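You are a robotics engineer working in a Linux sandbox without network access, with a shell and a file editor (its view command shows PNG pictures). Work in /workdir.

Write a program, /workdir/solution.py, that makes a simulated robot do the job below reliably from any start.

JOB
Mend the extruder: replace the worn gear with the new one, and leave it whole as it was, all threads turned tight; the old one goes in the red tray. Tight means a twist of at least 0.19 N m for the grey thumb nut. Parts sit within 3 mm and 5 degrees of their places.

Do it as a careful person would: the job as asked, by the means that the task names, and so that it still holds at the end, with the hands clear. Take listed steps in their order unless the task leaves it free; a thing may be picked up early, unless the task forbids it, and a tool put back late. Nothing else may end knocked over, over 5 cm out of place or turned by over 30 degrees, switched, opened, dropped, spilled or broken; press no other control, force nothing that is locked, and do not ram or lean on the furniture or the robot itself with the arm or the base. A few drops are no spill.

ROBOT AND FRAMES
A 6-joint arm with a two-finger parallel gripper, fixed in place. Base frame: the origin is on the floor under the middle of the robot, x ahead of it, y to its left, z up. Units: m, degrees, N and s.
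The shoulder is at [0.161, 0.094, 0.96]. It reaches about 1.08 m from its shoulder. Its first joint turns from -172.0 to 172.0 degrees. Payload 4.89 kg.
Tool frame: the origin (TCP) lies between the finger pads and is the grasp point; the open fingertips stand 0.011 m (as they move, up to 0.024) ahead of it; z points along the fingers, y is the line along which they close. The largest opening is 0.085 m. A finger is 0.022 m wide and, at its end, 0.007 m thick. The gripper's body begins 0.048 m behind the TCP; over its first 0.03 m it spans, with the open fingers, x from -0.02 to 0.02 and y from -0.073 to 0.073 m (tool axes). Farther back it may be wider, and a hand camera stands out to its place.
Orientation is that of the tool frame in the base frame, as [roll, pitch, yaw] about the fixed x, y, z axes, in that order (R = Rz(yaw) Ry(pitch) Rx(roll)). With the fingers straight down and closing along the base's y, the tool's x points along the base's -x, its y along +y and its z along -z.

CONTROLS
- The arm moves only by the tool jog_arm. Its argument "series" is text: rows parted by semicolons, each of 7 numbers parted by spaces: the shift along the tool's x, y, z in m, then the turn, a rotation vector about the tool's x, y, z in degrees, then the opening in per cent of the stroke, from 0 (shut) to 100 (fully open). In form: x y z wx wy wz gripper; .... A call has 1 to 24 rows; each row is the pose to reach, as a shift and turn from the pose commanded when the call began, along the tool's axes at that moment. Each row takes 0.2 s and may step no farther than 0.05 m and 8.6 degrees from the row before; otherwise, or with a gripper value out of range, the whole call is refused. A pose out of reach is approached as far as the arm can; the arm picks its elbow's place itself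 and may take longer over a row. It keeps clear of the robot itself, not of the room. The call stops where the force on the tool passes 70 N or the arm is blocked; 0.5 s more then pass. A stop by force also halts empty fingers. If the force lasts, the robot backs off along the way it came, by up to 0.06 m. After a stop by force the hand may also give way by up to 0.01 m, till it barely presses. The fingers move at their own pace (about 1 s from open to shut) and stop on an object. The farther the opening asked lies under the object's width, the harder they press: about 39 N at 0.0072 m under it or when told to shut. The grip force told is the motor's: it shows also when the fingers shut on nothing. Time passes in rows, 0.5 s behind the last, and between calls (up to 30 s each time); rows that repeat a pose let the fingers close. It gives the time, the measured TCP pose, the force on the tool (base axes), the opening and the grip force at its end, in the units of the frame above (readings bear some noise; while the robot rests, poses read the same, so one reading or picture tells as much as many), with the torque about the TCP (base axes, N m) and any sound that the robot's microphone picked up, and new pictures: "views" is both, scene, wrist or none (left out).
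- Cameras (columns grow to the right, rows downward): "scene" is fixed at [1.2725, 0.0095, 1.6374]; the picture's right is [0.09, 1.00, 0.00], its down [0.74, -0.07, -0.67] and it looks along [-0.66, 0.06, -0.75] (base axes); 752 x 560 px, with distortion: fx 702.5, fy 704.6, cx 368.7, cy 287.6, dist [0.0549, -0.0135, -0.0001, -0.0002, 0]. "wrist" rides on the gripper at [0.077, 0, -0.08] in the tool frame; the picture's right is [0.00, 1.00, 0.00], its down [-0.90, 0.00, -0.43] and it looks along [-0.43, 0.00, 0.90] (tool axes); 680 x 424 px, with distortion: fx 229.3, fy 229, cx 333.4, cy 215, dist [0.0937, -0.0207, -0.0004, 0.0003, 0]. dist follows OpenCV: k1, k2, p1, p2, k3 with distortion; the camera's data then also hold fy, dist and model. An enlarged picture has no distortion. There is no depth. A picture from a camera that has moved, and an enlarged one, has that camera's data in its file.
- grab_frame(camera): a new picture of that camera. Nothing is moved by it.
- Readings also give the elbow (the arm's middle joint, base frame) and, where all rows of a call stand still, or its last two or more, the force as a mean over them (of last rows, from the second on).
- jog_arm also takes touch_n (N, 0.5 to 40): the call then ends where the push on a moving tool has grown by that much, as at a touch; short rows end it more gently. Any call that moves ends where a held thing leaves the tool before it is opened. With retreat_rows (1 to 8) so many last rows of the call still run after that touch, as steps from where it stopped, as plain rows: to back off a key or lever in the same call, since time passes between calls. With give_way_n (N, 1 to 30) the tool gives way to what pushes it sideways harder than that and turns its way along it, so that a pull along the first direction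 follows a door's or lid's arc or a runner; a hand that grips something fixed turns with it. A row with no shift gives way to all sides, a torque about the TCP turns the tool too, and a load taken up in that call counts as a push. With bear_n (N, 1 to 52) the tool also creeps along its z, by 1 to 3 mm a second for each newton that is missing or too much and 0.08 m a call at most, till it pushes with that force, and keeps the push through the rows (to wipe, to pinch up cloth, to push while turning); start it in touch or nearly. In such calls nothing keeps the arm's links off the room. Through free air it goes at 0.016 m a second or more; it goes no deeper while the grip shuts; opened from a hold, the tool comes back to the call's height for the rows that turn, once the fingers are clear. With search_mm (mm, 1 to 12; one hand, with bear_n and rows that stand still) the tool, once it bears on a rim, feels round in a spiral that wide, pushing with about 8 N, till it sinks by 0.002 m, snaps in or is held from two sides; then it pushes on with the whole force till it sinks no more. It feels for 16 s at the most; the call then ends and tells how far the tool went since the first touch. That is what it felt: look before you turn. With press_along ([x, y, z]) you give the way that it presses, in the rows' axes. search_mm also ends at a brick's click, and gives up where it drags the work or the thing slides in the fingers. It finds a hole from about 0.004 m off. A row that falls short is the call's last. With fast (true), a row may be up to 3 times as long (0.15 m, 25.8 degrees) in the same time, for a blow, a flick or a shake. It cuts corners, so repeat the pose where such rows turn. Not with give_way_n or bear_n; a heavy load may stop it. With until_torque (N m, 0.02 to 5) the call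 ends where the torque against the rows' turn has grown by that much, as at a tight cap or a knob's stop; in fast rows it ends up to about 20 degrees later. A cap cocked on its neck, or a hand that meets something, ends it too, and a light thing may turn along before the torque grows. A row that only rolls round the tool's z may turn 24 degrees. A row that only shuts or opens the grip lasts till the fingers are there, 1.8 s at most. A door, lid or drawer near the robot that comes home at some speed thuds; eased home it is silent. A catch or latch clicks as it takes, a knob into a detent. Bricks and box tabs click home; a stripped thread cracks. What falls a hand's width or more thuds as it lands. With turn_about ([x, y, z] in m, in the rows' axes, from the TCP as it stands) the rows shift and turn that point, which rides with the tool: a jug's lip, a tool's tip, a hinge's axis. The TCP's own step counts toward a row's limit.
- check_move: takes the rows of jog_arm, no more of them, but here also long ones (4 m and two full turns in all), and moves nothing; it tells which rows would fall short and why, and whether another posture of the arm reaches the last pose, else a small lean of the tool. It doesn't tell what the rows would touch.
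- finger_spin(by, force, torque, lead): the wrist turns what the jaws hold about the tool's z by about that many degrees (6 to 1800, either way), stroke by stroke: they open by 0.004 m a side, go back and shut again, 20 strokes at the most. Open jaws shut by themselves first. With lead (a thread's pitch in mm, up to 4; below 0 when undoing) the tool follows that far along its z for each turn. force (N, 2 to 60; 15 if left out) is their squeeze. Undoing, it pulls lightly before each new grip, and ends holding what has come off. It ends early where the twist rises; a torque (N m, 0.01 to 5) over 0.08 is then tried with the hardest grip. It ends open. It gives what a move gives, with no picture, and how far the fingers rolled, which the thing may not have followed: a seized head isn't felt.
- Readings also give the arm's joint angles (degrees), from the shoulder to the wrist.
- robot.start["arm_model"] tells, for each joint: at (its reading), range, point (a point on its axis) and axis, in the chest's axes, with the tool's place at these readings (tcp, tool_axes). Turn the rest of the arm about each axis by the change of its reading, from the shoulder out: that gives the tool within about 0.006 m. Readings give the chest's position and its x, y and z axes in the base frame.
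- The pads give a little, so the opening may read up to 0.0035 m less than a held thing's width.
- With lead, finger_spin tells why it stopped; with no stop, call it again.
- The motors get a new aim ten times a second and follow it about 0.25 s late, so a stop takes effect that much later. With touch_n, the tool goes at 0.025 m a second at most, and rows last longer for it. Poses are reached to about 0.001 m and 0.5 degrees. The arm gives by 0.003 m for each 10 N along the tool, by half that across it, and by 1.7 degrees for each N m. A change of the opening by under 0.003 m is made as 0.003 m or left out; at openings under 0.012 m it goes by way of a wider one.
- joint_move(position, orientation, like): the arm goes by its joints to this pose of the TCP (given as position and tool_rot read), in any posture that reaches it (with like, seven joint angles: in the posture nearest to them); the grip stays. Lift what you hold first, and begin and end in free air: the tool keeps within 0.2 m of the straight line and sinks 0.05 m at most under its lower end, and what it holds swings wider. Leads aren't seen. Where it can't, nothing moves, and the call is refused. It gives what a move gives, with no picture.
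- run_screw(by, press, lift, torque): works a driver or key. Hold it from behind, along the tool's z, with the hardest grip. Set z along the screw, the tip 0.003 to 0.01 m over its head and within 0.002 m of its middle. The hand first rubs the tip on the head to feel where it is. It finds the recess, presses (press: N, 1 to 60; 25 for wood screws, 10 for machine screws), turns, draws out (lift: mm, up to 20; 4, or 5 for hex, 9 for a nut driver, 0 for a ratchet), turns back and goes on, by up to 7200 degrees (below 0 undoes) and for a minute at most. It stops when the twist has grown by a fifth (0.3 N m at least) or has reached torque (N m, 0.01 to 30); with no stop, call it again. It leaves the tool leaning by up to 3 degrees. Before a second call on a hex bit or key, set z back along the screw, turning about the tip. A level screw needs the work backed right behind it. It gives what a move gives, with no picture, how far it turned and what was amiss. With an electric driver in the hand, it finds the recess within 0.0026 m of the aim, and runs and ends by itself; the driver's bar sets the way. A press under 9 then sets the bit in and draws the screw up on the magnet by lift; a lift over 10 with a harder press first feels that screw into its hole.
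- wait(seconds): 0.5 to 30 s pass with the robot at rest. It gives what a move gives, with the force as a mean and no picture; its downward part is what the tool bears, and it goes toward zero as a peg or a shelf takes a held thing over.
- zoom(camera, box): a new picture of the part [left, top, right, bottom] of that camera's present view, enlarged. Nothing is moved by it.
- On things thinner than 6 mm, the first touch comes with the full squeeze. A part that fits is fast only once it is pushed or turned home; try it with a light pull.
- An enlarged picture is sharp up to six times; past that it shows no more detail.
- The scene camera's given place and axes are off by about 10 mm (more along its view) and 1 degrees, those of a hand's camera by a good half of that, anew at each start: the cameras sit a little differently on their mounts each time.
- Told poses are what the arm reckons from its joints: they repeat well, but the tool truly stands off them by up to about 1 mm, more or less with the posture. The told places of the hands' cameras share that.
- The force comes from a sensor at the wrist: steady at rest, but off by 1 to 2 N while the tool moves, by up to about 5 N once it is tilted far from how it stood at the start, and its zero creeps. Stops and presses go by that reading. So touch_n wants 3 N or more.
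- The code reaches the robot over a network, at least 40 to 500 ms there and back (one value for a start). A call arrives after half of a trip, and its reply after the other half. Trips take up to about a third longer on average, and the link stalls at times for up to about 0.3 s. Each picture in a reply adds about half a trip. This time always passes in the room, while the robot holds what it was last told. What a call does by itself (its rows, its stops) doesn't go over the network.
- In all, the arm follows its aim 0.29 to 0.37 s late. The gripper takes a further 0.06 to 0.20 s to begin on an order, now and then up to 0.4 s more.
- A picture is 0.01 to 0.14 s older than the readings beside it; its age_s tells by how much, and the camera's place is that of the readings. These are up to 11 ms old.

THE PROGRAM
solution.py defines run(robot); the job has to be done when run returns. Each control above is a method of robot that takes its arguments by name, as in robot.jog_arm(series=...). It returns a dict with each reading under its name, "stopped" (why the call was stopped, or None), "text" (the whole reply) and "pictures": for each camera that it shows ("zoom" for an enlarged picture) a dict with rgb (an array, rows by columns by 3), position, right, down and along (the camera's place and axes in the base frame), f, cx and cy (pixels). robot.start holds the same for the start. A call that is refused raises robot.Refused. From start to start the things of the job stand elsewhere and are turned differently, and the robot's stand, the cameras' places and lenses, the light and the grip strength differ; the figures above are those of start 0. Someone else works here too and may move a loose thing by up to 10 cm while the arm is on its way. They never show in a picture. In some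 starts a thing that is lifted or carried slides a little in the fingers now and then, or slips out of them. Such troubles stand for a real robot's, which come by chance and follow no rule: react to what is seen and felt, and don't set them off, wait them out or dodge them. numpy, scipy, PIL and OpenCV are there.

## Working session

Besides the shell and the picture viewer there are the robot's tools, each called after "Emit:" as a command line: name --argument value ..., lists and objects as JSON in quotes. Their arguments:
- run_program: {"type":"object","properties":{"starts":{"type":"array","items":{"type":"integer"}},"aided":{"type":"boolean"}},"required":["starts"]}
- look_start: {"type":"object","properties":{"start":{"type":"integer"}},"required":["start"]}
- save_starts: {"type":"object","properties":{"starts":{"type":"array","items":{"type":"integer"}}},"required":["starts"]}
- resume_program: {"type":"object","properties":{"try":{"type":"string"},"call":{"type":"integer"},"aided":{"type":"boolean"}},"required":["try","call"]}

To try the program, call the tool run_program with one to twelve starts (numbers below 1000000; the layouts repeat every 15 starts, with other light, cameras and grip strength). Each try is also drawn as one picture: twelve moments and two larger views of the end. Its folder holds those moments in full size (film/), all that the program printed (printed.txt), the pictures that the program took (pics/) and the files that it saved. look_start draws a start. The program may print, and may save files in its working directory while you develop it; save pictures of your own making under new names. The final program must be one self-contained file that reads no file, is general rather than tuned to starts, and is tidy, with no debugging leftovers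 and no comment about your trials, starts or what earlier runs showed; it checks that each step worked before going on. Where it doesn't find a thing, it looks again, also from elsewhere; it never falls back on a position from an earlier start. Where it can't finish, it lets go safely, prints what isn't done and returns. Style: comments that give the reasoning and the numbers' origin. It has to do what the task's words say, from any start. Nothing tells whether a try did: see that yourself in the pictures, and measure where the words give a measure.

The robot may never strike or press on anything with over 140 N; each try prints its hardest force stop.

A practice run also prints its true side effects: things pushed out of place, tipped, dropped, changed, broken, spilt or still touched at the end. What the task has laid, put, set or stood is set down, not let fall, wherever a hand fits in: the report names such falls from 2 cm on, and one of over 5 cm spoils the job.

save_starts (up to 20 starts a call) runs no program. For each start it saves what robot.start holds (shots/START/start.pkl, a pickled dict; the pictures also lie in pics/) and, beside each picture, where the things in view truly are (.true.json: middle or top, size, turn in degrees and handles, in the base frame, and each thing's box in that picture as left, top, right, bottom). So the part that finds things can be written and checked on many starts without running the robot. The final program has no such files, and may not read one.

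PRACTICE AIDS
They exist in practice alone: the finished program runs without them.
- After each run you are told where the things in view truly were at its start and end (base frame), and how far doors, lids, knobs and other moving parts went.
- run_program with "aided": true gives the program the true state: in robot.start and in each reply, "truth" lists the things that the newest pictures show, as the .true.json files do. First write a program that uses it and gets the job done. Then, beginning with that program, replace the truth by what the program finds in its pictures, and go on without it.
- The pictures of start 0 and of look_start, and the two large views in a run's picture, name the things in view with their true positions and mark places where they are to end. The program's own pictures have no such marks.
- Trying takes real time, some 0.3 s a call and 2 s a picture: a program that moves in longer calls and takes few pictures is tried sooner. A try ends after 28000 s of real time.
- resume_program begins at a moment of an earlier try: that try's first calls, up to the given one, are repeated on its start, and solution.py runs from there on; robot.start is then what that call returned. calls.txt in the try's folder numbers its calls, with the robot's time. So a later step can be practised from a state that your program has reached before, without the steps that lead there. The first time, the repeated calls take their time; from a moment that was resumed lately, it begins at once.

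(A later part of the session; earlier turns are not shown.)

```bash
cd /workdir && wc -l dev/main.py && cat dev/build.sh && sed -n 1,420p dev/main.py
```

```text
1300 dev/main.py
#!/bin/bash
cd /workdir; cat dev/main.py dev/wrap.py > solution.py; [ -n "$1" ] && echo "_OPT.update($1)" >> solution.py; [ -n "$2" ] && cat $2 >> solution.py; python3 -m py_compile solution.py && echo built; date
"""Mend the extruder: swap its worn gear for the new one.

The thumb nuts, the bridge and the ball bearing come off and wait on the bench,
the worn gear goes into the red tray, and the stack is built up again round the
new gear. Every part is found with the wrist camera just before it is needed.

Lengths are in m and angles in degrees. A pose is [x, y, z, yaw] in the base
frame, with z at the underside of the thing. Sizes and colours of the parts are
measured ones; no place on the bench is taken for granted.
"""
import itertools
from dataclasses import dataclass
from typing import Callable

import cv2
import numpy as np
from scipy.ndimage import gaussian_filter1d
from scipy.optimize import least_squares
from scipy.spatial.transform import Rotation

UP = np.array([0.0, 0.0, 1.0])

BENCH_GUESS = 0.80   # usual bench height; it only aims the first looks, then the height is felt
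TRAVEL = 0.16        # TCP over the bench: a held gear hangs 0.037 lower and clears the studs by 0.02
STUD = 0.054         # each stud from the extruder's middle
SHAFT = 0.008        # the gear's shaft from that middle
PITCH = 0.001        # of the studs' thread, which holds a nut by six turns
TIGHT = 0.28         # N m: well over the 0.19 asked, well under the 0.5 that turns the loose extruder


class Mishap(Exception):
    """A step went wrong, but it can be tried again."""


class GiveUp(Exception):
    """The job cannot be finished."""


def spin(yaw):
    return Rotation.from_euler('z', yaw, degrees=True).as_matrix()


def wrap(angle, period=360.0):
    return (angle + period / 2) % period - period / 2


def world(pose, points):
    """Base-frame places of points given in the frame of a pose."""
    return pose[:3] + np.asarray(points, float) @ spin(pose[3]).T


def local(pose, points):
    """Places in the frame of a pose of points given in the base frame."""
    return (np.asarray(points, float) - pose[:3]) @ spin(pose[3])


def apart(a, b):
    """Level distance between two points or poses."""
    return np.hypot(a[0] - b[0], a[1] - b[1])


def direction(a, b):
    """The yaw that points from one point or pose to another."""
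    return np.degrees(np.arctan2(b[1] - a[1], b[0] - a[0]))


# --------------------------------------------------------------------- colours

class Tones:
    """Logarithmic colour, in which shade and exposure leave the two hue axes alone."""

    def __init__(self, rgb):
        r, g, b = np.moveaxis(np.log(rgb + 8.0), -1, 0)   # the 8 keeps grain out of the dark tones
        self.light = (r + g + b) / 3
        self.warm = r - b              # bridge -0.8, grey 0, wood 0.5, deck 1.6; a cast adds 0.1
        self.lime = g - (r + b) / 2    # seal and tray -0.7, wood 0, new gear 0.5


def blue(t):
    return (t.warm < -0.3) & (t.lime < 0.15)


def green(t):
    return (t.lime > 0.2) & (t.warm < 0.3)


def red(t):
    return (t.lime < -0.22) & (t.warm > 0.4)


def orange(t):
    return (t.warm > 0.55) & (t.lime > 0.09)


def brass(t):
    return (t.warm > 0.4) & (t.lime > 0.03)


def wooden(t):
    return (abs(t.warm - 0.55) < 0.3) & (abs(t.lime) < 0.1)


def grey(t):
    return (abs(t.warm) < 0.3) & (abs(t.lime) < 0.14)


def pale(t):
    """Grey like the worn gear (light 4.8 and more), not like the extruder's base plate (4.3 to 4.6)."""
    return grey(t) & (t.light > 4.55)


def dull(t):
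    """Grey like a nut's shaded flank (4.6 and more), or the lighter half of that plate."""
    return grey(t) & (t.light > 4.42)


def other_than(colour):
    return lambda t: ~colour(t)


# ---------------------------------------------------------------------- shapes

def ring(inner, outer):
    return lambda u, v: (np.hypot(u, v) >= inner) & (np.hypot(u, v) < outer)


def bars(u0, u1, v0, v1):
    """A rectangle together with its mirror images in both axes."""
    return lambda u, v: (abs(u) >= u0) & (abs(u) < u1) & (abs(v) >= v0) & (abs(v) < v1)


def quarters(region, colour):
    """A patch cut in four: each has to fit, which the corner of some larger thing won't."""
    return [(lambda u, v, a=a, b=b: region(u, v) & (a * u > 0) & (b * v > 0), colour) for a in (-1, 1) for b in (-1, 1)]


def circle(radius, height):
    """Outline (points and outward normals) of a circle on a top face."""
    angles = np.linspace(0, 2 * np.pi, 48, endpoint=False)
    normals = np.column_stack([np.cos(angles), np.sin(angles), 0 * angles])
    return lambda eye: (radius * normals + height * UP, normals)


def slab(half, low, high, corner=0.003):
    """Outline of a block; a side that faces the eye ends at its lower edge, the others at the top."""
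    def outline(eye):
        points, normals = [], []
        for axis, sign in itertools.product((0, 1), (1, -1)):
            normal, along = sign * np.eye(3)[axis], np.eye(3)[1 - axis]
            middle = half[axis] * normal + (low if eye @ normal > half[axis] else high) * UP
            for s in np.linspace(-1, 1, 24) * (half[1 - axis] - corner):
                points.append(middle + s * along)
                normals.append(normal)
        return np.array(points), np.array(normals)
    return outline


def bridge_outline(eye):
    """The long sides, and that half of the nearer stud hole's rim which hides the hole's wall."""
    points, normals = slab((0.068, 0.014), 0.008, 0.008)(eye)
    sides = normals[:, 1] != 0
    hole = np.array([np.copysign(STUD, eye[0]), 0, 0])
    rim, outwards = circle(0.0037, 0.008)(eye)
    near = outwards @ (eye - hole) > 0
    return np.r_[points[sides], hole + rim[near]], np.r_[normals[sides], -outwards[near]]


@dataclass
class Shape:
    """How a thing looks from above."""
    face: float                # height of the face that is looked at
    span: float                # radius that holds all the patches
    patches: list              # (region, colour) pairs for the coarse search
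    outline: Callable = None   # edges for the fine fit,
    edge: Callable = None      # told by the tones just inside and just outside
    oblong: bool = False


# The fine fits use the nut's brass insert, the bearing's red seal and the gears' bore.
NUT = Shape(0.014, 0.013, [(ring(0.0033, 0.0045), brass), *quarters(ring(0.0055, 0.011), grey)],
            circle(0.00475, 0.014), lambda i, o: (i.warm > o.warm + 0.25) & (o.warm < 0.4))
# A dropped nut may stand on its rim, 0.014 long in the way of its axis (u) and 0.026 across.
NUT_ON_RIM = Shape(0.013, 0.02, [(bars(0, 0.006, 0, 0.012), dull), (bars(0, 0.006, 0.0155, 0.019), other_than(dull)),
                                 *quarters(bars(0.011, 0.018, 0, 0.01), other_than(dull))], oblong=True)
BEARING = Shape(0.007, 0.012, [(ring(0.0066, 0.0085), red), (ring(0, 0.0055), other_than(red)),
                               (ring(0.0097, 0.011), other_than(red))],
                circle(0.009, 0.007), lambda i, o: i.lime < o.lime - 0.2)
NEW_GEAR, WORN_GEAR = (
    Shape(0.011, 0.04, [(ring(0.008, 0.024), colour), (ring(0.033, 0.04), other_than(colour))],
          circle(0.0042, 0.022), lambda i, o: i.light < o.light - 0.12) for colour in (green, pale))
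# Glare can turn the bridge's ends grey, and the nuts cover them.
BRIDGE = Shape(0.008, 0.085, [(bars(0, 0.038, 0.005, 0.012), blue),
                              (bars(0.04, 0.066, 0.005, 0.011), lambda t: blue(t) | grey(t)),
                              (bars(0, 0.066, 0.02, 0.026), other_than(blue)),
                              (bars(0.073, 0.08, 0, 0.014), other_than(blue))],
               bridge_outline, lambda i, o: blue(i) & (~blue(o) | (o.light < i.light - 0.4)), oblong=True)
# The extruder is measured by its orange deck, whose edges show at every stage of the job.
DECK = Shape(0.055, 0.085, [(bars(0.035, 0.063, 0.022, 0.032), orange),
                            (bars(0, 0.063, 0.038, 0.046), other_than(orange)),
                            (bars(0.07, 0.078, 0.018, 0.032), other_than(orange))],
             slab((0.0658, 0.0338), 0.049, 0.0543),
             lambda i, o: orange(i) & (o.lime < 0.6 * i.lime) & ~blue(o), oblong=True)
TRAY = Shape(0.02, 0.082, [(bars(0, 0.048, 0.036, 0.046), red), (bars(0.041, 0.051, 0, 0.043), red),
                           (bars(0, 0.05, 0.055, 0.063), other_than(red)),
                           (bars(0.06, 0.068, 0, 0.045), other_than(red))],
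             slab((0.055, 0.05), 0.02, 0.02, corner=0.012), lambda i, o: red(i) & ~red(o), oblong=True)


# ---------------------------------------------------------------------- seeing

def camera_axes(picture):
    return np.column_stack([picture['right'], picture['down'], picture['along']])


def project(lens, eye, axes, points):
    """Pixels of base-frame points, by OpenCV's lens model."""
    ray = (np.asarray(points, float) - eye) @ axes
    depth = np.maximum(ray[..., 2], 1e-3)
    x, y = ray[..., 0] / depth, ray[..., 1] / depth
    k1, k2, p1, p2, _ = lens.get('dist', (0, 0, 0, 0, 0))
    r2 = np.minimum(x * x + y * y, 4.0)   # beyond the picture's corners the polynomial would fold back
    gain = 1 + k1 * r2 + k2 * r2 * r2
    x, y = (x * gain + 2 * p1 * x * y + p2 * (r2 + 2 * x * x),
            y * gain + 2 * p2 * x * y + p1 * (r2 + 2 * y * y))
    return np.stack([lens['f'] * x + lens['cx'], lens.get('fy', lens['f']) * y + lens['cy']], -1)


class View:
    """A picture, and the place and axes of the camera that took it."""

    def __init__(self, picture, eye=None, axes=None):
        self.picture = picture
        self.rgb = cv2.GaussianBlur(picture['rgb'].astype(np.float32), (0, 0), 0.6)
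        self.eye = np.array(picture['position'], float) if eye is None else eye
        self.axes = camera_axes(picture) if axes is None else axes

    def sample(self, points):
        """Colours at a 2-D array of points; NaN outside the picture."""
        pixels = project(self.picture, self.eye, self.axes, points).astype(np.float32)
        return cv2.remap(self.rgb, pixels[..., 0], pixels[..., 1], cv2.INTER_LINEAR,
                         borderValue=(np.nan,) * 3)

    def plan(self, centre, half, cell):
        """The level square round centre as a grid of points and their colours."""
        steps = np.arange(-half, half, cell)
        u, v = np.meshgrid(steps, steps, indexing='ij')
        points = centre + np.stack([u, v, 0 * u], -1)
        return points, self.sample(points)

    def slide(self, point, height):
        """The place at another height that shows in the same pixel as the point."""
        return self.eye + (point - self.eye) * (height - self.eye[2]) / (point[2] - self.eye[2])

    def search(self, shape, near, radius, avoid=()):
        """Best match of the shape within radius of near, but not at the poses to avoid.

        Gives its pose and a score: about 1 in full view, under 0.25 where nothing is like it.
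        """
        cell = shape.span / 32
        centre = near[:3] + shape.face * UP
        points, rgb = self.plan(centre, radius + shape.span, cell)
        tones = Tones(rgb)
        masks = [colour(tones).astype(np.float32) for _, colour in shape.patches]
        allowed = np.linalg.norm(points - centre, axis=-1) <= radius
        for pose in avoid:
            allowed &= np.linalg.norm(points - self.slide(pose[:3] + shape.face * UP, centre[2]), axis=-1) > 0.015
        x, y = np.meshgrid(*[np.arange(-32, 33) * cell] * 2, indexing='ij')
        best, best_score = None, -1.0
        for yaw in np.arange(-90, 90, 5) if shape.oblong else [0]:
            u, v, _ = np.moveaxis(np.stack([x, y, 0 * x], -1) @ spin(yaw), -1, 0)
            kernels = [region(u, v).astype(np.float32) for region, _ in shape.patches]
            shares = [cv2.filter2D(m, -1, k / k.sum()) for m, k in zip(masks, kernels)]
            # Every patch has to fit; the blur picks the middle of a flat top.
            score = np.prod(shares, axis=0) * allowed
            peak = np.unravel_index(cv2.GaussianBlur(score, (0, 0), 1.5).argmax(), score.shape)
            if score[peak] > best_score:
                best, best_score = np.r_[points[peak][:2], near[2], yaw], float(score[peak])
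        return best, best_score

    def edges(self, shape, points, normals, reach, pixel):
        """How far along each normal the shape's edge lies; NaN where it doesn't show."""
        steps = np.arange(-reach - 3 * pixel, reach + 3 * pixel, pixel / 2)
        rgb = self.sample(points[:, None] + steps[:, None] * normals[:, None])
        slope = np.linalg.norm(gaussian_filter1d(rgb, 2.0, axis=1, order=1), axis=2)
        # The steepest place that has the right tones 2.5 pixels to either side, refined by a parabola.
        before, here, after = slope[:, 4:-6], slope[:, 5:-5], slope[:, 6:-4]
        fits = shape.edge(Tones(rgb[:, :-10]), Tones(rgb[:, 10:])) & (here >= before) & (here > after)
        pick = np.arange(len(points)), np.where(fits, here, 0).argmax(axis=1)
        before, here, after = before[pick], here[pick], after[pick]
        vertex = (before - after) / (2 * (before + after - 2 * here) - 1e-9)
        return np.where(fits[pick], steps[pick[1] + 5] + vertex * pixel / 2, np.nan)

    def trace(self, shape, pose, reach):
        """Fit the shape's outline to the edges within reach of a pose. None if too little of it shows."""
        pose = np.array(pose, float)
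        pixel = np.linalg.norm(self.eye - pose[:3] - shape.face * UP) / self.picture['f']
        for reach in (reach, reach / 2, 0.001):
            points, normals = shape.outline(local(pose, self.eye))
            lever = np.cross(points, normals)[:, 2] / 0.05
            normals = normals @ spin(pose[3]).T
            gaps = self.edges(shape, world(pose, points), normals, reach, pixel)
            seen = np.isfinite(gaps)
            # Unknowns: shift, turn (as an arc at 0.05 m) and the swelling that blur gives to all edges.
            model, gaps = np.column_stack([normals[:, :2], lever, np.ones(len(lever))])[seen], gaps[seen]
            damping = np.diag([0.01, 0.01, 0.01, 4.0])
            weights = np.ones(len(gaps))
            for scale in np.geomspace(reach, max(0.6 * pixel, 0.0003), 12):   # stray edges fade out
                step = np.linalg.solve(model.T * weights @ model + damping, model.T * weights @ gaps)
                weights = 1 / (1 + ((gaps - model @ step) / scale) ** 2) ** 2
            pose += [step[0], step[1], 0, np.degrees(step[2] / 0.05)]
        # Each unknown of the pose has to rest on several well-fitting edge points.
        good = model[weights > 0.2, :3 if shape.oblong else 2]
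        self.quality = (len(good), round(float(np.linalg.eigvalsh(good.T @ good)[0]), 1), round(float(step[3]) * 1000, 2))
        return pose if len(good) >= 24 and np.linalg.eigvalsh(good.T @ good)[0] > 3 else None

    def find(self, shape, near, radius, avoid=()):
        """Search, then fit. None if the thing isn't there."""
        pose, score = self.search(shape, near, radius, avoid)
        if shape.outline is None:
            return pose if score > 0.7 else None
        return self.trace(shape, pose, shape.span / 10 + 0.001) if score > 0.4 else None

    def facing(self, bridge):
        """The bridge's pose with its yaw pointing to the side of the off-centre shaft hole."""
        spots = [[u, v, BRIDGE.face] for u in (-0.002, 0, 0.002) for v in (-0.002, 0, 0.002)]
        rgb = self.sample(np.array([world(bridge, np.add(spots, [u, 0, 0])) for u in (SHAFT, -SHAFT, 0)]))
        ahead, behind = np.linalg.norm(rgb[:2] - rgb[2].mean(axis=0), axis=2).mean(axis=1)
        return np.r_[bridge[:3], wrap(bridge[3] + (180 if behind > ahead else 0))]

    def brink(self, centre, towards):
        """The bench's edge, as a pose whose yaw points over it, within 60 of towards. None if it doesn't show.

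        The floor is as brown as the bench, and hardly darker than the bench's own shadows. But the
        edge is one long, straight step down in light, so the steps are summed along every line.
        """
        cell = 0.002
        points, rgb = self.plan(centre, 0.4, cell)
        tones = Tones(cv2.GaussianBlur(rgb, (0, 0), 0.7))
        wood = cv2.erode(wooden(tones).astype(np.uint8), np.ones((5, 5))) > 0
        slopes, offsets = np.stack(np.gradient(tones.light), -1)[wood], (points - centre)[wood]
        best, brink = 0.08, None   # step times length: the edge gives 0.14 and more, grain and shadows 0.06
        for yaw in towards + np.arange(-60, 61):
            normal = spin(yaw)[:, 0]
            lines = np.bincount(((offsets @ normal + 0.6) / cell).astype(int), -slopes @ normal[:2], 600)
            steps = np.convolve(lines, np.ones(4), 'same') * cell   # blur spreads a step over four cells
            if steps.max() > best:
                best, brink = steps.max(), np.r_[centre + (steps.argmax() * cell - 0.6) * normal, yaw]
        return brink


class Clutter:
    """A map of how far each point of the bench lies from anything that is not bare wood."""
    CELL = 0.002

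    def __init__(self, view, centre, half, brink, spared=None):
        """brink is the bench's edge; spared tells the points that belong to the part about to be taken."""
        self.points, rgb = view.plan(centre, half, self.CELL)
        tones = Tones(cv2.GaussianBlur(rgb, (0, 0), 0.7))
        woody = wooden(tones) & (np.linalg.norm(self.points - centre, axis=-1) < 0.2)
        bare = np.zeros_like(woody) if spared is None else spared(self.points)
        if woody.any():   # the grain stays within these limits
            light, warm, lime = (abs(t - np.median(t[woody])) for t in (tones.light, tones.warm, tones.lime))
            bare |= (light < 0.42) & (warm < 0.22) & (lime < 0.08)
        if brink is not None:
            bare &= local(brink, self.points)[..., 0] < 0
        self.gaps = cv2.distanceTransform(bare.astype(np.uint8), cv2.DIST_L2, 5) * self.CELL

    def gap(self, points):
        """The least distance of these points from clutter."""
        index = np.round((points - self.points[0, 0])[:, :2] / self.CELL).astype(int)
        return self.gaps[tuple(index.clip(0, len(self.gaps) - 1).T)].min()


class WristCamera:
    """Takes the pictures, and knows how the camera really sits on the hand."""

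    def __init__(self, robot, arm):
        self.robot, self.arm = robot, arm
        self.lens = robot.start['pictures']['wrist']
        axes = camera_axes(self.lens)
        self.mount_axes = arm.rotation.T @ axes
        self.mount = (np.array(self.lens['position']) - arm.point) @ axes
        self.error = np.zeros(6)   # shift and turn (rad) of the true mount, in the camera's axes

    def placed(self, tcp, axes, error):
        """True place and axes of the camera, from the told TCP and camera axes."""
        return tcp + axes @ (self.mount + error[:3]), axes @ Rotation.from_rotvec(error[3:]).as_matrix()

    def view(self, picture):
        return View(picture, *self.placed(self.arm.point, camera_axes(picture), self.error))

    def whole(self):
        return self.view(self.robot.grab_frame(camera='wrist')['pictures']['wrist'])

    def zoom(self, pose, rise, half_u, half_v=None):
        """An enlarged picture of a level rectangle that lies by rise over a pose."""
        corners = [[u * half_u, v * (half_v or half_u), rise] for u in (-1, 1) for v in (-1, 1)]
        eye, axes = self.placed(self.arm.point, self.arm.rotation @ self.mount_axes, self.error)
        pixels = project(self.lens, eye, axes, world(pose, corners))
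        size = np.array(self.lens['rgb'].shape[1::-1])
        low, high = np.clip(pixels.min(axis=0), 0, size), np.clip(pixels.max(axis=0), 0, size)
        half = size / 2 * np.clip(((high - low) / size).max(), 1 / 6, 1)   # sharp up to six times
        middle = np.clip((low + high) / 2, half, size - half)
        box = [int(v) for v in np.r_[middle - half, middle + half]]
        return self.view(self.robot.zoom(camera='wrist', box=box)['pictures']['zoom'])


# ---------------------------------------------------------------------- moving

def tool_axes(yaw, lean):
    """Fingers down; at yaw 0 they close along y, and lean tips them towards +x."""
    return Rotation.from_euler('yz', [180 - lean, yaw], degrees=True).as_matrix()


def fingertip(width):
    """How far the tips stand ahead of the TCP: they swing on 57.5 mm links, from 11 to 24 mm."""
    return np.sqrt(0.0575 ** 2 - (width / 2 - 0.0055) ** 2) - 0.033


class Arm:
```

```bash
cd /workdir && sed -n 420,860p dev/main.py
```

```text
class Arm:
    """Moves in the base frame. Rows count from the commanded pose, so that is kept track of."""

    def __init__(self, robot):
        self.robot = robot
        self.foot = np.add(robot.start['chest position'], robot.start['arm_model']['point'][0])
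        self.opening = 0.085   # asked for with the next move
        self.read(robot.start)
        self.anchor()

    def read(self, reply):
        self.point = np.array(reply['position'], float)
        self.rotation = Rotation.from_euler('xyz', reply['tool_rot'], degrees=True).as_matrix()
        self.width = reply['gripper_width']
        self.twist = reply['torque'][2]
        self.joints = reply['joint angles']
        self.stopped = reply['stopped']

    def anchor(self):
        """Take the measured pose for the commanded one."""
        self.aim, self.aim_axes, self.yaw = self.point.copy(), self.rotation.copy(), self.measured_yaw()
        self.lean = np.degrees(np.arcsin(self.rotation[:, 2] @ spin(self.yaw)[:, 0]))

    def measured_yaw(self):
        """Yaw counted through the wrist's whole range: about first joint minus last joint."""
        rough = self.joints[0] - self.joints[6]
        return rough + wrap(np.degrees(np.arctan2(-self.rotation[0, 1], self.rotation[1, 1])) - rough)

    def heading(self, point):
        """The yaw that points from the arm's foot to a point; the wrist is then in mid range."""
        return direction(self.foot, point)

    def overreach(self, point):
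        """How far a point lies beyond the reach of the upright tool.

        From arm_model: upper arm and forearm span 0.817 (0.805 is used), the wrist adds 0.1
        outwards and 0.134 sideways, and its axis lies 0.242 over the TCP.
        """
        outwards = 0.1 + np.sqrt(0.805 ** 2 - (point[2] + 0.242 - self.foot[2]) ** 2)
        return apart(point, self.foot) - np.hypot(outwards, 0.134)

    def lean_for(self, point, yaw):
        """The lean that brings a far point into reach, by drawing the wrist back."""
        share = max(np.cos(np.radians(yaw - self.heading(point))), 0.5)
        return np.degrees(np.arcsin(np.clip(self.overreach(point) / (0.242 * share), 0, 0.6)))

    def jog(self, rows, **until):
        percent = np.clip(self.opening / 0.085 * 100, 0, 100)
        series = '; '.join(' '.join(f'{v:.6f}' for v in (*row, percent)) for row in rows)
        self.read(self.robot.jog_arm(series=series, **until))
        if self.stopped and 'left the tool' in self.stopped:
            self.anchor()
            raise Mishap('it slipped out of the fingers')

    def grip(self, opening):
        self.opening = opening
        self.jog([np.zeros(6)] * 2)

    def line(self, point, yaw, lean, step, **until):
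        """Go straight to a pose. Tells whether the arm got there without a stop."""
        goal = np.r_[point, yaw, lean]
        while True:
            start = np.r_[self.aim, self.yaw, self.lean]
            way = goal - start
            count = int(np.ceil(max(np.linalg.norm(way[:3]) / step, np.hypot(*way[3:]) / 7, 1)))
            poses = [start + way * (i + 1) / count for i in range(min(count, 24))]
            self.jog([np.r_[(p[:3] - self.aim) @ self.aim_axes,
                            Rotation.from_matrix(self.aim_axes.T @ tool_axes(*p[3:])).as_rotvec(degrees=True)]
                      for p in poses], **until)
            reached = poses[-1]
            if self.stopped:   # the commanded pose then lies on the line, as far as the tool got
                share = (self.point - start[:3]) @ way[:3] / max(way[:3] @ way[:3], 1e-12)
                reached = start + way * np.clip(share, 0, 1)
            self.aim, self.yaw, self.lean = reached[:3], reached[3], reached[4]
            self.aim_axes = tool_axes(self.yaw, self.lean)
            if self.stopped and not self.on_aim():
                self.anchor()
            if self.stopped or count <= 24:
                return not self.stopped

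    def on_aim(self):
        """Poses are reached to about 1 mm and 0.5 degrees; twice that means that the count is off."""
        turn = Rotation.from_matrix(self.aim_axes.T @ self.rotation).magnitude()
        return np.linalg.norm(self.point - self.aim) < 0.002 and np.degrees(turn) < 1.0

    def move(self, point, yaw, lean):
        """Move through free air."""
        for _ in range(3):
            if not self.line(point, yaw, lean, 0.04):
                raise Mishap(f'the arm met something ({self.stopped})')
            if self.on_aim():
                return
            self.anchor()
        raise Mishap('the place is out of reach')

    def settle(self, point, yaw, lean):
        """Come to rest at a point. A move lands some 0.3 mm off at random, so a bad one is made again."""
        self.move(point, yaw, lean)
        for _ in range(2):
            if apart(self.point, point) < 0.00055:
                return
            self.move(point + 0.004 * UP, yaw, lean)
            self.move(point, yaw, lean)

    def feel(self, height, force, step=0.002):
        """Go straight up or down to a height. Tells whether something was met on the way."""
        return not self.line(np.r_[self.aim[:2], height], self.yaw, self.lean, step, touch_n=force)

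    def roll_room(self, sense):
        """The turn left to the wrist, anticlockwise (sense 1) or clockwise (-1), to 10 short of its stop."""
        return self.joints[6] + 165 * sense

    def roll(self, angle, lead=0.0, step=23.5, **until):
        """Turn the upright tool anticlockwise, rising by lead each turn. Gives the angle made."""
        count = int(np.clip(np.ceil(abs(angle) / step), 1, 24))
        angle = np.clip(angle, -count * step, count * step)
        self.jog([np.array([0, 0, -lead / 360, 0, 0, -1]) * angle * (i + 1) / count for i in range(count)],
                 **until)
        if self.stopped:   # the commanded pose is then the measured one
            before = self.yaw
            self.anchor()
            return self.yaw - before
        self.yaw += angle
        self.aim = self.aim + lead * angle / 360 * UP
        self.aim_axes = self.aim_axes @ spin(-angle)
        if 'bear_n' in until:   # the tool has found its own height
            self.aim[2] = self.point[2]
        return angle


# --------------------------------------------------------------------- the job

BY_HUB, BY_TEETH = (0.022, 0.013), (0.056, 0.002)   # width and tips of the two grips on a gear


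@dataclass(eq=False)
class Part:
    name: str
    shape: Shape
    radius: float    # half of its breadth
    width: float     # where the jaws take it
    tips: float      # height of the fingertips over its underside while it is held
    top: float       # its own height
    along: float     # its seat: place along the extruder,
    seat: float      # height over the bench,
    pin: float       # and height of the tip of the pin that it goes over
    seated: bool = True       # whether it is on that pin
    pose: np.ndarray = None   # where it was last seen
    flipped: bool = False     # whether it is known to lie upside down

    @property
    def opening(self):
        return self.width + 0.012

    @property
    def hold(self):
        """Height of the TCP over its underside while it is held."""
        return self.tips + fingertip(self.width)

    @property
    def spine(self):
        """Points along its middle line."""
        return [[u, 0, 0] for u in (np.linspace(-0.055, 0.055, 9) if self.shape.oblong else [0])]

    def covers(self, points):
        """Which of these points the part hides from above, with 6 mm for shadow and a slanting view."""
        offsets = local(self.pose, points)[..., None, :2] - np.array(self.spine)[:, :2]
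        return np.linalg.norm(offsets, axis=-1).min(axis=-1) < self.radius + 0.006


# Corners of the fingers, their links, the gripper's body and the camera, in the tool frame.
HAND = np.array([[x, side * y, z] for side in (-1, 1) for x, y, z in [
    (-0.011, 0.03, 0.022), (0.011, 0.03, 0.022), (-0.02, 0.05, -0.015), (0.02, 0.05, -0.015),
    (-0.02, 0.073, -0.048), (0.02, 0.073, -0.048), (-0.04, 0.03, -0.07), (0.06, 0.03, -0.06),
    (0.06, 0, -0.06), (0.1, 0.03, -0.06), (0.1, 0, -0.06)]])


class Job:
    def __init__(self, robot):
        self.robot = robot
        self.arm = Arm(robot)
        self.camera = WristCamera(robot, self.arm)
        self.bench = BENCH_GUESS
        self.extruder = None   # its pose; the yaw points from its middle to the shaft
        self.tray = None
        self.brink = None      # the bench's edge
        self.held = None       # the part in the hand,
        self.grasp = None      # its place in the tool frame and its yaw from the tool's,
        self.level = 0.0       # and the tool's lean at which it hangs level
        self.tried = []        # grips that have failed on the part in work
        self.nuts = [Part(f'{name} thumb nut', NUT, 0.013, 0.026, 0.002, 0.014, along, 0.095, 0.103)
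                     for name, along in (('first', STUD), ('second', -STUD))]
        self.bridge = Part('bridge', BRIDGE, 0.014, 0.028, 0.001, 0.008, 0, 0.087, 0.103)
        self.bearing = Part('ball bearing', BEARING, 0.011, 0.022, 0.001, 0.007, SHAFT, 0.080, 0.093)
        self.worn = Part('worn gear', WORN_GEAR, 0.0285, *BY_HUB, 0.022, SHAFT, 0.058, 0.093)
        self.new = Part('new gear', NEW_GEAR, 0.0285, *BY_HUB, 0.022, SHAFT, 0.058, 0.093, seated=False)
        self.steps = ([(self.park, part) for part in (*self.nuts, self.bridge, self.bearing)]
                      + [(self.discard, self.worn)]
                      + [(self.fit, part) for part in (self.new, self.bearing, self.bridge, *self.nuts[::-1])])

    # ---- getting about

    def rise(self):
        arm = self.arm
        point = np.r_[arm.aim[:2], self.bench + TRAVEL]
        if arm.aim[2] < point[2] - 0.003:
            arm.move(point, arm.yaw, max(arm.lean, arm.lean_for(point, arm.yaw)))

    def hover(self, place, yaw=None, height=TRAVEL, lean=0.0):
        """Go over a place at a height that clears the extruder, leaning more if the reach needs it."""
        self.rise()
        point = np.r_[place[:2], self.bench + height]
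        yaw = self.arm.heading(point) if yaw is None else yaw
        self.arm.move(point, yaw, max(lean, self.arm.lean_for(point, yaw)))

    def look_at(self, place, turn=0, height=0.19):
        """Stand upright over a place, or as near as the arm reaches, turned away from its heading."""
        outwards = place[:2] - self.arm.foot[:2]
        beyond = max(self.arm.overreach(np.r_[place[:2], self.bench + height]), 0)
        self.hover(place[:2] - beyond * outwards / np.linalg.norm(outwards), self.arm.heading(place) + turn, height)

    def work_yaw(self):
        """Jaws closing along the extruder, camera on the robot's side of it."""
        return wrap(self.extruder[3] + 90, 180)

    def seat_of(self, part):
        return np.r_[world(self.extruder, [part.along, 0, part.seat]), self.extruder[3]]

    def room(self, point, yaw, lean=0.0):
        """Gap between the hand in this pose and the box that holds the extruder's deck and stack."""
        corners = local(self.extruder, point + HAND @ tool_axes(yaw, max(lean, self.arm.lean_for(point, yaw))).T)
        return (abs(corners) - [0.068, 0.034, 0.11]).max(axis=1).min()

    def best_grip(self, part, pose, clutter=None):
        """The tool's yaw, and the place along the part, that leave most room round the hand."""
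        heading = self.arm.heading(pose)
        if part.shape.oblong:
            turns = [wrap(pose[3] + flip - heading) for flip in (0, 180)]
            grips = [(heading + turn, along) for turn in turns if abs(turn) < 150 for along in (0, 0.024, -0.024)]
        else:   # a leaning tool only gains reach if it points outwards
            span = 30 if self.arm.overreach(pose[:3] + TRAVEL * UP) > 0 else 105
            grips = [(heading + turn, 0) for turn in range(-span, span + 1, 15)]
        fingers = [[u, side * (part.opening / 2 + v), 0]
                   for u in (-0.009, 0, 0.009) for v in (0.002, 0.009) for side in (-1, 1)]

        def merit(grip):
            """Room counts up to about 0.01; of equal grips, the central one with least turning wins."""
            yaw, along = grip
            place = world(pose, [along, 0, part.hold])
            gap = clutter.gap(world(np.r_[place, yaw], fingers)) if clutter else 0
            tried = sum(apart(place, other) < 0.005 and abs(wrap(yaw - other[3], 180)) < 25 for other in self.tried)
            return (3 * min(self.room(place, yaw), 0.012) + min(gap, 0.01) - 0.05 * tried
                    - 1e-5 * abs(yaw - self.arm.yaw) - 0.1 * abs(along))
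        return max(grips, key=merit)

    # ---- finding things

    def sightings(self, shape, near, avoid=()):
        """Rough poses of a thing, likeliest first, from looks farther and farther afield."""
        yield near
        avoid = list(avoid)
        small = shape.span < 0.02   # then it shows well only in an enlarged picture
        level = np.r_[near[:2], near[2] if self.extruder is None else self.bench, 0]
        tiles = sorted(itertools.product((0, -0.16, 0.16), repeat=2), key=np.linalg.norm)
        for shift in (tiles[0], None, *tiles[1:]):
            if shift is None:
                centre, radius = level, 0.25 if small else 0.5
                view = View(self.robot.grab_frame(camera='scene')['pictures']['scene'])
            else:
                centre, radius = level + [*shift, 0, 0], 0.12 if small else 0.4
                self.look_at(centre, height=0.24)
                view = self.camera.zoom(centre, shape.face, radius) if small else self.camera.whole()
            for _ in range(2):
                pose, score = view.search(shape, centre, radius, avoid)
                if score < 0.25:
                    break
                yield pose
                avoid.append(pose)

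    def locate(self, name, shape, near, avoid=()):
        """Find a loose thing and measure it from above. Gives its pose and the view."""
        for guess in self.sightings(shape, near, avoid):
            pose = None
            for turn in (0, 60):   # what hides or dazzles from one side need not from another
                self.look_at(guess, turn)
                view = self.camera.zoom(guess, shape.face, 0.07 + shape.span / 2)
                first, pose = pose, view.find(shape, guess, 0.05, avoid)
                # With no outline to confirm it, a match counts only if both looks put it at one place.
                if pose is not None and (shape.outline or first is not None and apart(first, pose) < 0.003):
                    return (view.facing(pose) if shape is BRIDGE else pose), view
        raise GiveUp(f'the {name} is nowhere to be seen')

    def twins(self, part):
        """Where the other nut is, so that it isn't taken for this one."""
        return [self.seat_of(nut) if nut.seated else nut.pose
                for nut in self.nuts if part in self.nuts and nut is not part]

    def triangulate(self, part, near):
        """The pose of a part within 0.08 of a place, at whatever height it lies. None if it isn't there."""
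        shape, near = part.shape, np.r_[near[:2], self.bench, 0]
        views, best, found = [], 0.2, None
        for turn in (-50, 50):
            self.look_at(near, turn)
            views.append(self.camera.zoom(near, 0.05, 0.07 + shape.span))
        for level in np.arange(0, 0.11, 0.012):   # the two views agree only near the right height
            one, score = views[0].search(shape, near + [0, 0, level, 0], 0.08, self.twins(part))
            other, second = views[1].search(shape, one, 0.007)
            if score * second > best:
                faces = [pose[:3] + shape.face * UP for pose in (one, other)]
                heights = faces[0][2] + np.arange(-0.02, 0.02, 0.0005)
                height = min(heights, key=lambda z: apart(*(v.slide(f, z) for v, f in zip(views, faces))))
                best, found = score * second, np.r_[views[0].slide(faces[0], height) - shape.face * UP, one[3]]
        return found

    def hunt(self, part):
        """Find out where a part has got to: onto its pin, onto something else, or onto the bench.

        It is sought under the hand, where it last stood, and on the extruder. Anywhere else it
        would lie on the bench, where locate finds it.
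        """
        places = [self.arm.aim, part.pose, self.extruder]
        fresh = [place for i, place in enumerate(places) if all(apart(place, other) > 0.03 for other in places[:i])]
        poses = (self.triangulate(part, place) for place in fresh)
        part.pose = next((pose for pose in poses if pose is not None), np.r_[part.pose[:2], self.bench, 0])
        if part.pose[2] < self.bench + 0.003:
            part.pose[2] = self.bench
        seat = self.seat_of(part)
        part.seated = apart(part.pose, seat) < 0.005 and part.pose[2] > seat[2] - 0.01
        part.flipped = False
        if part in (self.worn, self.new):
            part.width, part.tips = BY_HUB
            if part.pose[2] < self.bench + 0.02:
                self.feel_for_hub(part)

    def feel_for_hub(self, gear):
        """Tell whether a gear has fallen upside down: fingers that stand on its disc then shut on nothing."""
        arm = self.arm
        gear.pose, _ = self.locate(gear.name, gear.shape, gear.pose)
        arm.opening = gear.opening
        self.hover(gear.pose, self.best_grip(gear, gear.pose)[0])
        arm.feel(self.bench + gear.hold - 0.004, 3, step=0.005)
        disc = arm.point[2] - fingertip(gear.opening)
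        arm.move(arm.aim + 0.003 * UP, arm.yaw, arm.lean)
        arm.grip(0)
        if arm.width < 0.01 and disc < self.bench + 0.03:   # any higher, the hand has met something else
            gear.flipped, gear.pose[2] = True, max(disc - gear.top, self.bench)
            gear.width, gear.tips = BY_TEETH
        arm.grip(gear.opening)

    def close_look(self, part, pose, radius):
        """Measure a part that should be within radius of a pose. None if it isn't."""
        if part.shape.oblong:
            view = self.camera.zoom(pose, part.top, 0.072 + radius, 0.018 + radius)
            return view.trace(part.shape, pose, radius)
        view = self.camera.zoom(pose, part.top, 0.012 + radius)
        if part.shape in (NUT, BEARING):
            return view.find(part.shape, pose, radius)
        return view.trace(part.shape, pose, 0.004)   # a gear overfills this view, but its bore shows

    def sight_extruder(self):
        """Measure the extruder anew from where the hand is: it stands loose and shifts under work."""
        pose = self.camera.zoom(self.extruder, DECK.face, 0.078, 0.046).trace(DECK, self.extruder, 0.004)
        if pose is None:
            pose, _ = self.locate('extruder', DECK, self.extruder)
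        self.extruder = np.r_[pose[:3], self.extruder[3] + wrap(pose[3] - self.extruder[3], 180)]

    def free_spot(self, part):
        """A pose on bare bench near the extruder, with room for part and fingers; its yaw is the tool's."""
        front = np.r_[self.extruder[:3], self.work_yaw()]
        wish = np.array([-0.1, 0.08 if part.shape.oblong else -0.06, 0])
        need = max(part.opening / 2 + 0.01, 0.03)   # as far as the open fingers, or a gear's teeth, reach
        lane = (0, 0.07, 0.14) if part.flipped else ()   # to turn it over, the hand leans towards the robot
        for side in (0, -0.15, 0.15):
            self.look_at(world(front, [-0.04, side, 0]), height=0.22)
            clutter = Clutter(self.camera.whole(), front[:3], 0.4, self.brink)
            spots = [np.r_[point, front[3] - 90] for point in clutter.points[::3, ::3][clutter.gaps[::3, ::3] > need]]
            gaps = [clutter.gap(world(spot, part.spine)) for spot in spots]
            # Up to 0.016 more room is worth ten times the way. A row along the extruder keeps the
            # parts back from the bench's edge.
            costs = [np.linalg.norm((local(front, spot[:3]) - wish) * [4, 1, 0]) - 10 * min(gap, need + 0.016)
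                     for spot, gap in zip(spots, gaps)]
            for i in np.argsort(costs):
                spot = spots[i]
                if gaps[i] > need and self.arm.overreach(spot[:3] + TRAVEL * UP) < -0.01:
                    spot[3] = self.best_grip(part, spot, clutter)[0]
                    point, heading = spot[:3] + part.hold * UP, self.arm.heading(spot)
                    hands = [(point, spot[3])] + [(point - back * spin(heading)[:, 0], heading) for back in lane]
                    if min(self.room(*hand) for hand in hands) > 0.008:
                        return spot
        raise GiveUp('there is no free room on the bench')

    # ---- the first look

    def survey(self):
        """Find the extruder by its blue bridge, calibrate on it, and look round for gear, tray and edge."""
        scene = View(self.robot.start['pictures']['scene'])
        ahead = np.r_[self.arm.foot[:2] + [0.75, 0], self.bench + self.bridge.seat, 0]   # within easy reach
        near, score = scene.search(BRIDGE, ahead, 0.5)
        for guess in self.sightings(BRIDGE, near if score > 0.25 else ahead):
            self.look_at(guess, height=0.22)
            pose, score = self.camera.zoom(guess, 0, 0.11).search(BRIDGE, guess, 0.08)
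            if score > 0.4 and self.calibrate(np.r_[pose[:2], self.bench, pose[3]]):
                break
            self.extruder, self.bench, self.camera.error = None, BENCH_GUESS, np.zeros(6)
        else:
            raise GiveUp('the extruder is nowhere to be seen')
        self.hover(self.extruder, self.work_yaw())
        bridge = self.seat_of(self.bridge)
        self.extruder[3] = self.camera.zoom(bridge, 0, 0.03).facing(bridge)[3]
        views = scene, self.camera.whole()
        self.new.pose, self.tray = (max((view.search(shape, self.extruder, 0.5) for view in views),
                                        key=lambda match: match[1])[0] for shape in (NEW_GEAR, TRAY))
        heading = self.arm.heading(self.extruder)
        for back in (0.12, 0.2, 0.3):   # an edge that shows from none of these is too far off to matter
            self.look_at(self.extruder[:3] - back * spin(heading)[:, 0], height=0.24)
            self.brink = self.camera.whole().brink(self.extruder[:3], heading + 180)
            if self.brink is not None:
                break

    def calibrate(self, extruder):
        """Solve for the camera's mount and the extruder's pose from looks at both nuts.

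        The told mount is some 6 mm off, and a bore finds its pin only from about 0.7 mm. Turning
        the hand parts the mount's shift from the nuts' place; rising parts it from the mount's tilt.
        """
        self.extruder, rays, arm = extruder, [], self.arm
        for turn, out, side, height in ((0, 0.02, 0, 0.21), (0, 0.03, 0.05, 0.15), (0, 0, -0.054, 0.135),
                                        (75, 0.02, 0.02, 0.16), (145, 0, 0.03, 0.21), (145, 0.03, -0.04, 0.14),
                                        (-80, 0.03, 0, 0.17), (-150, 0.02, 0, 0.15), (-150, 0.03, 0, 0.28)):
            place = world(np.r_[self.extruder[:3], arm.heading(self.extruder) + turn], [out, side, 0])
            self.look_at(place, turn, max(height, TRAVEL))
            if height < TRAVEL:
                arm.move(np.r_[arm.aim[:2], self.bench + height], arm.yaw, 0)
            view = self.camera.zoom(self.extruder, self.nuts[0].seat + NUT.face, 0.082, 0.028)
            for nut in self.nuts:
                pose = view.find(NUT, self.seat_of(nut), 0.02)
                if pose is not None:
                    ray = (pose[:3] + NUT.face * UP - view.eye) @ view.axes
                    rays.append((arm.point, camera_axes(view.picture), nut, ray))
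            if not rays:
                return False
```

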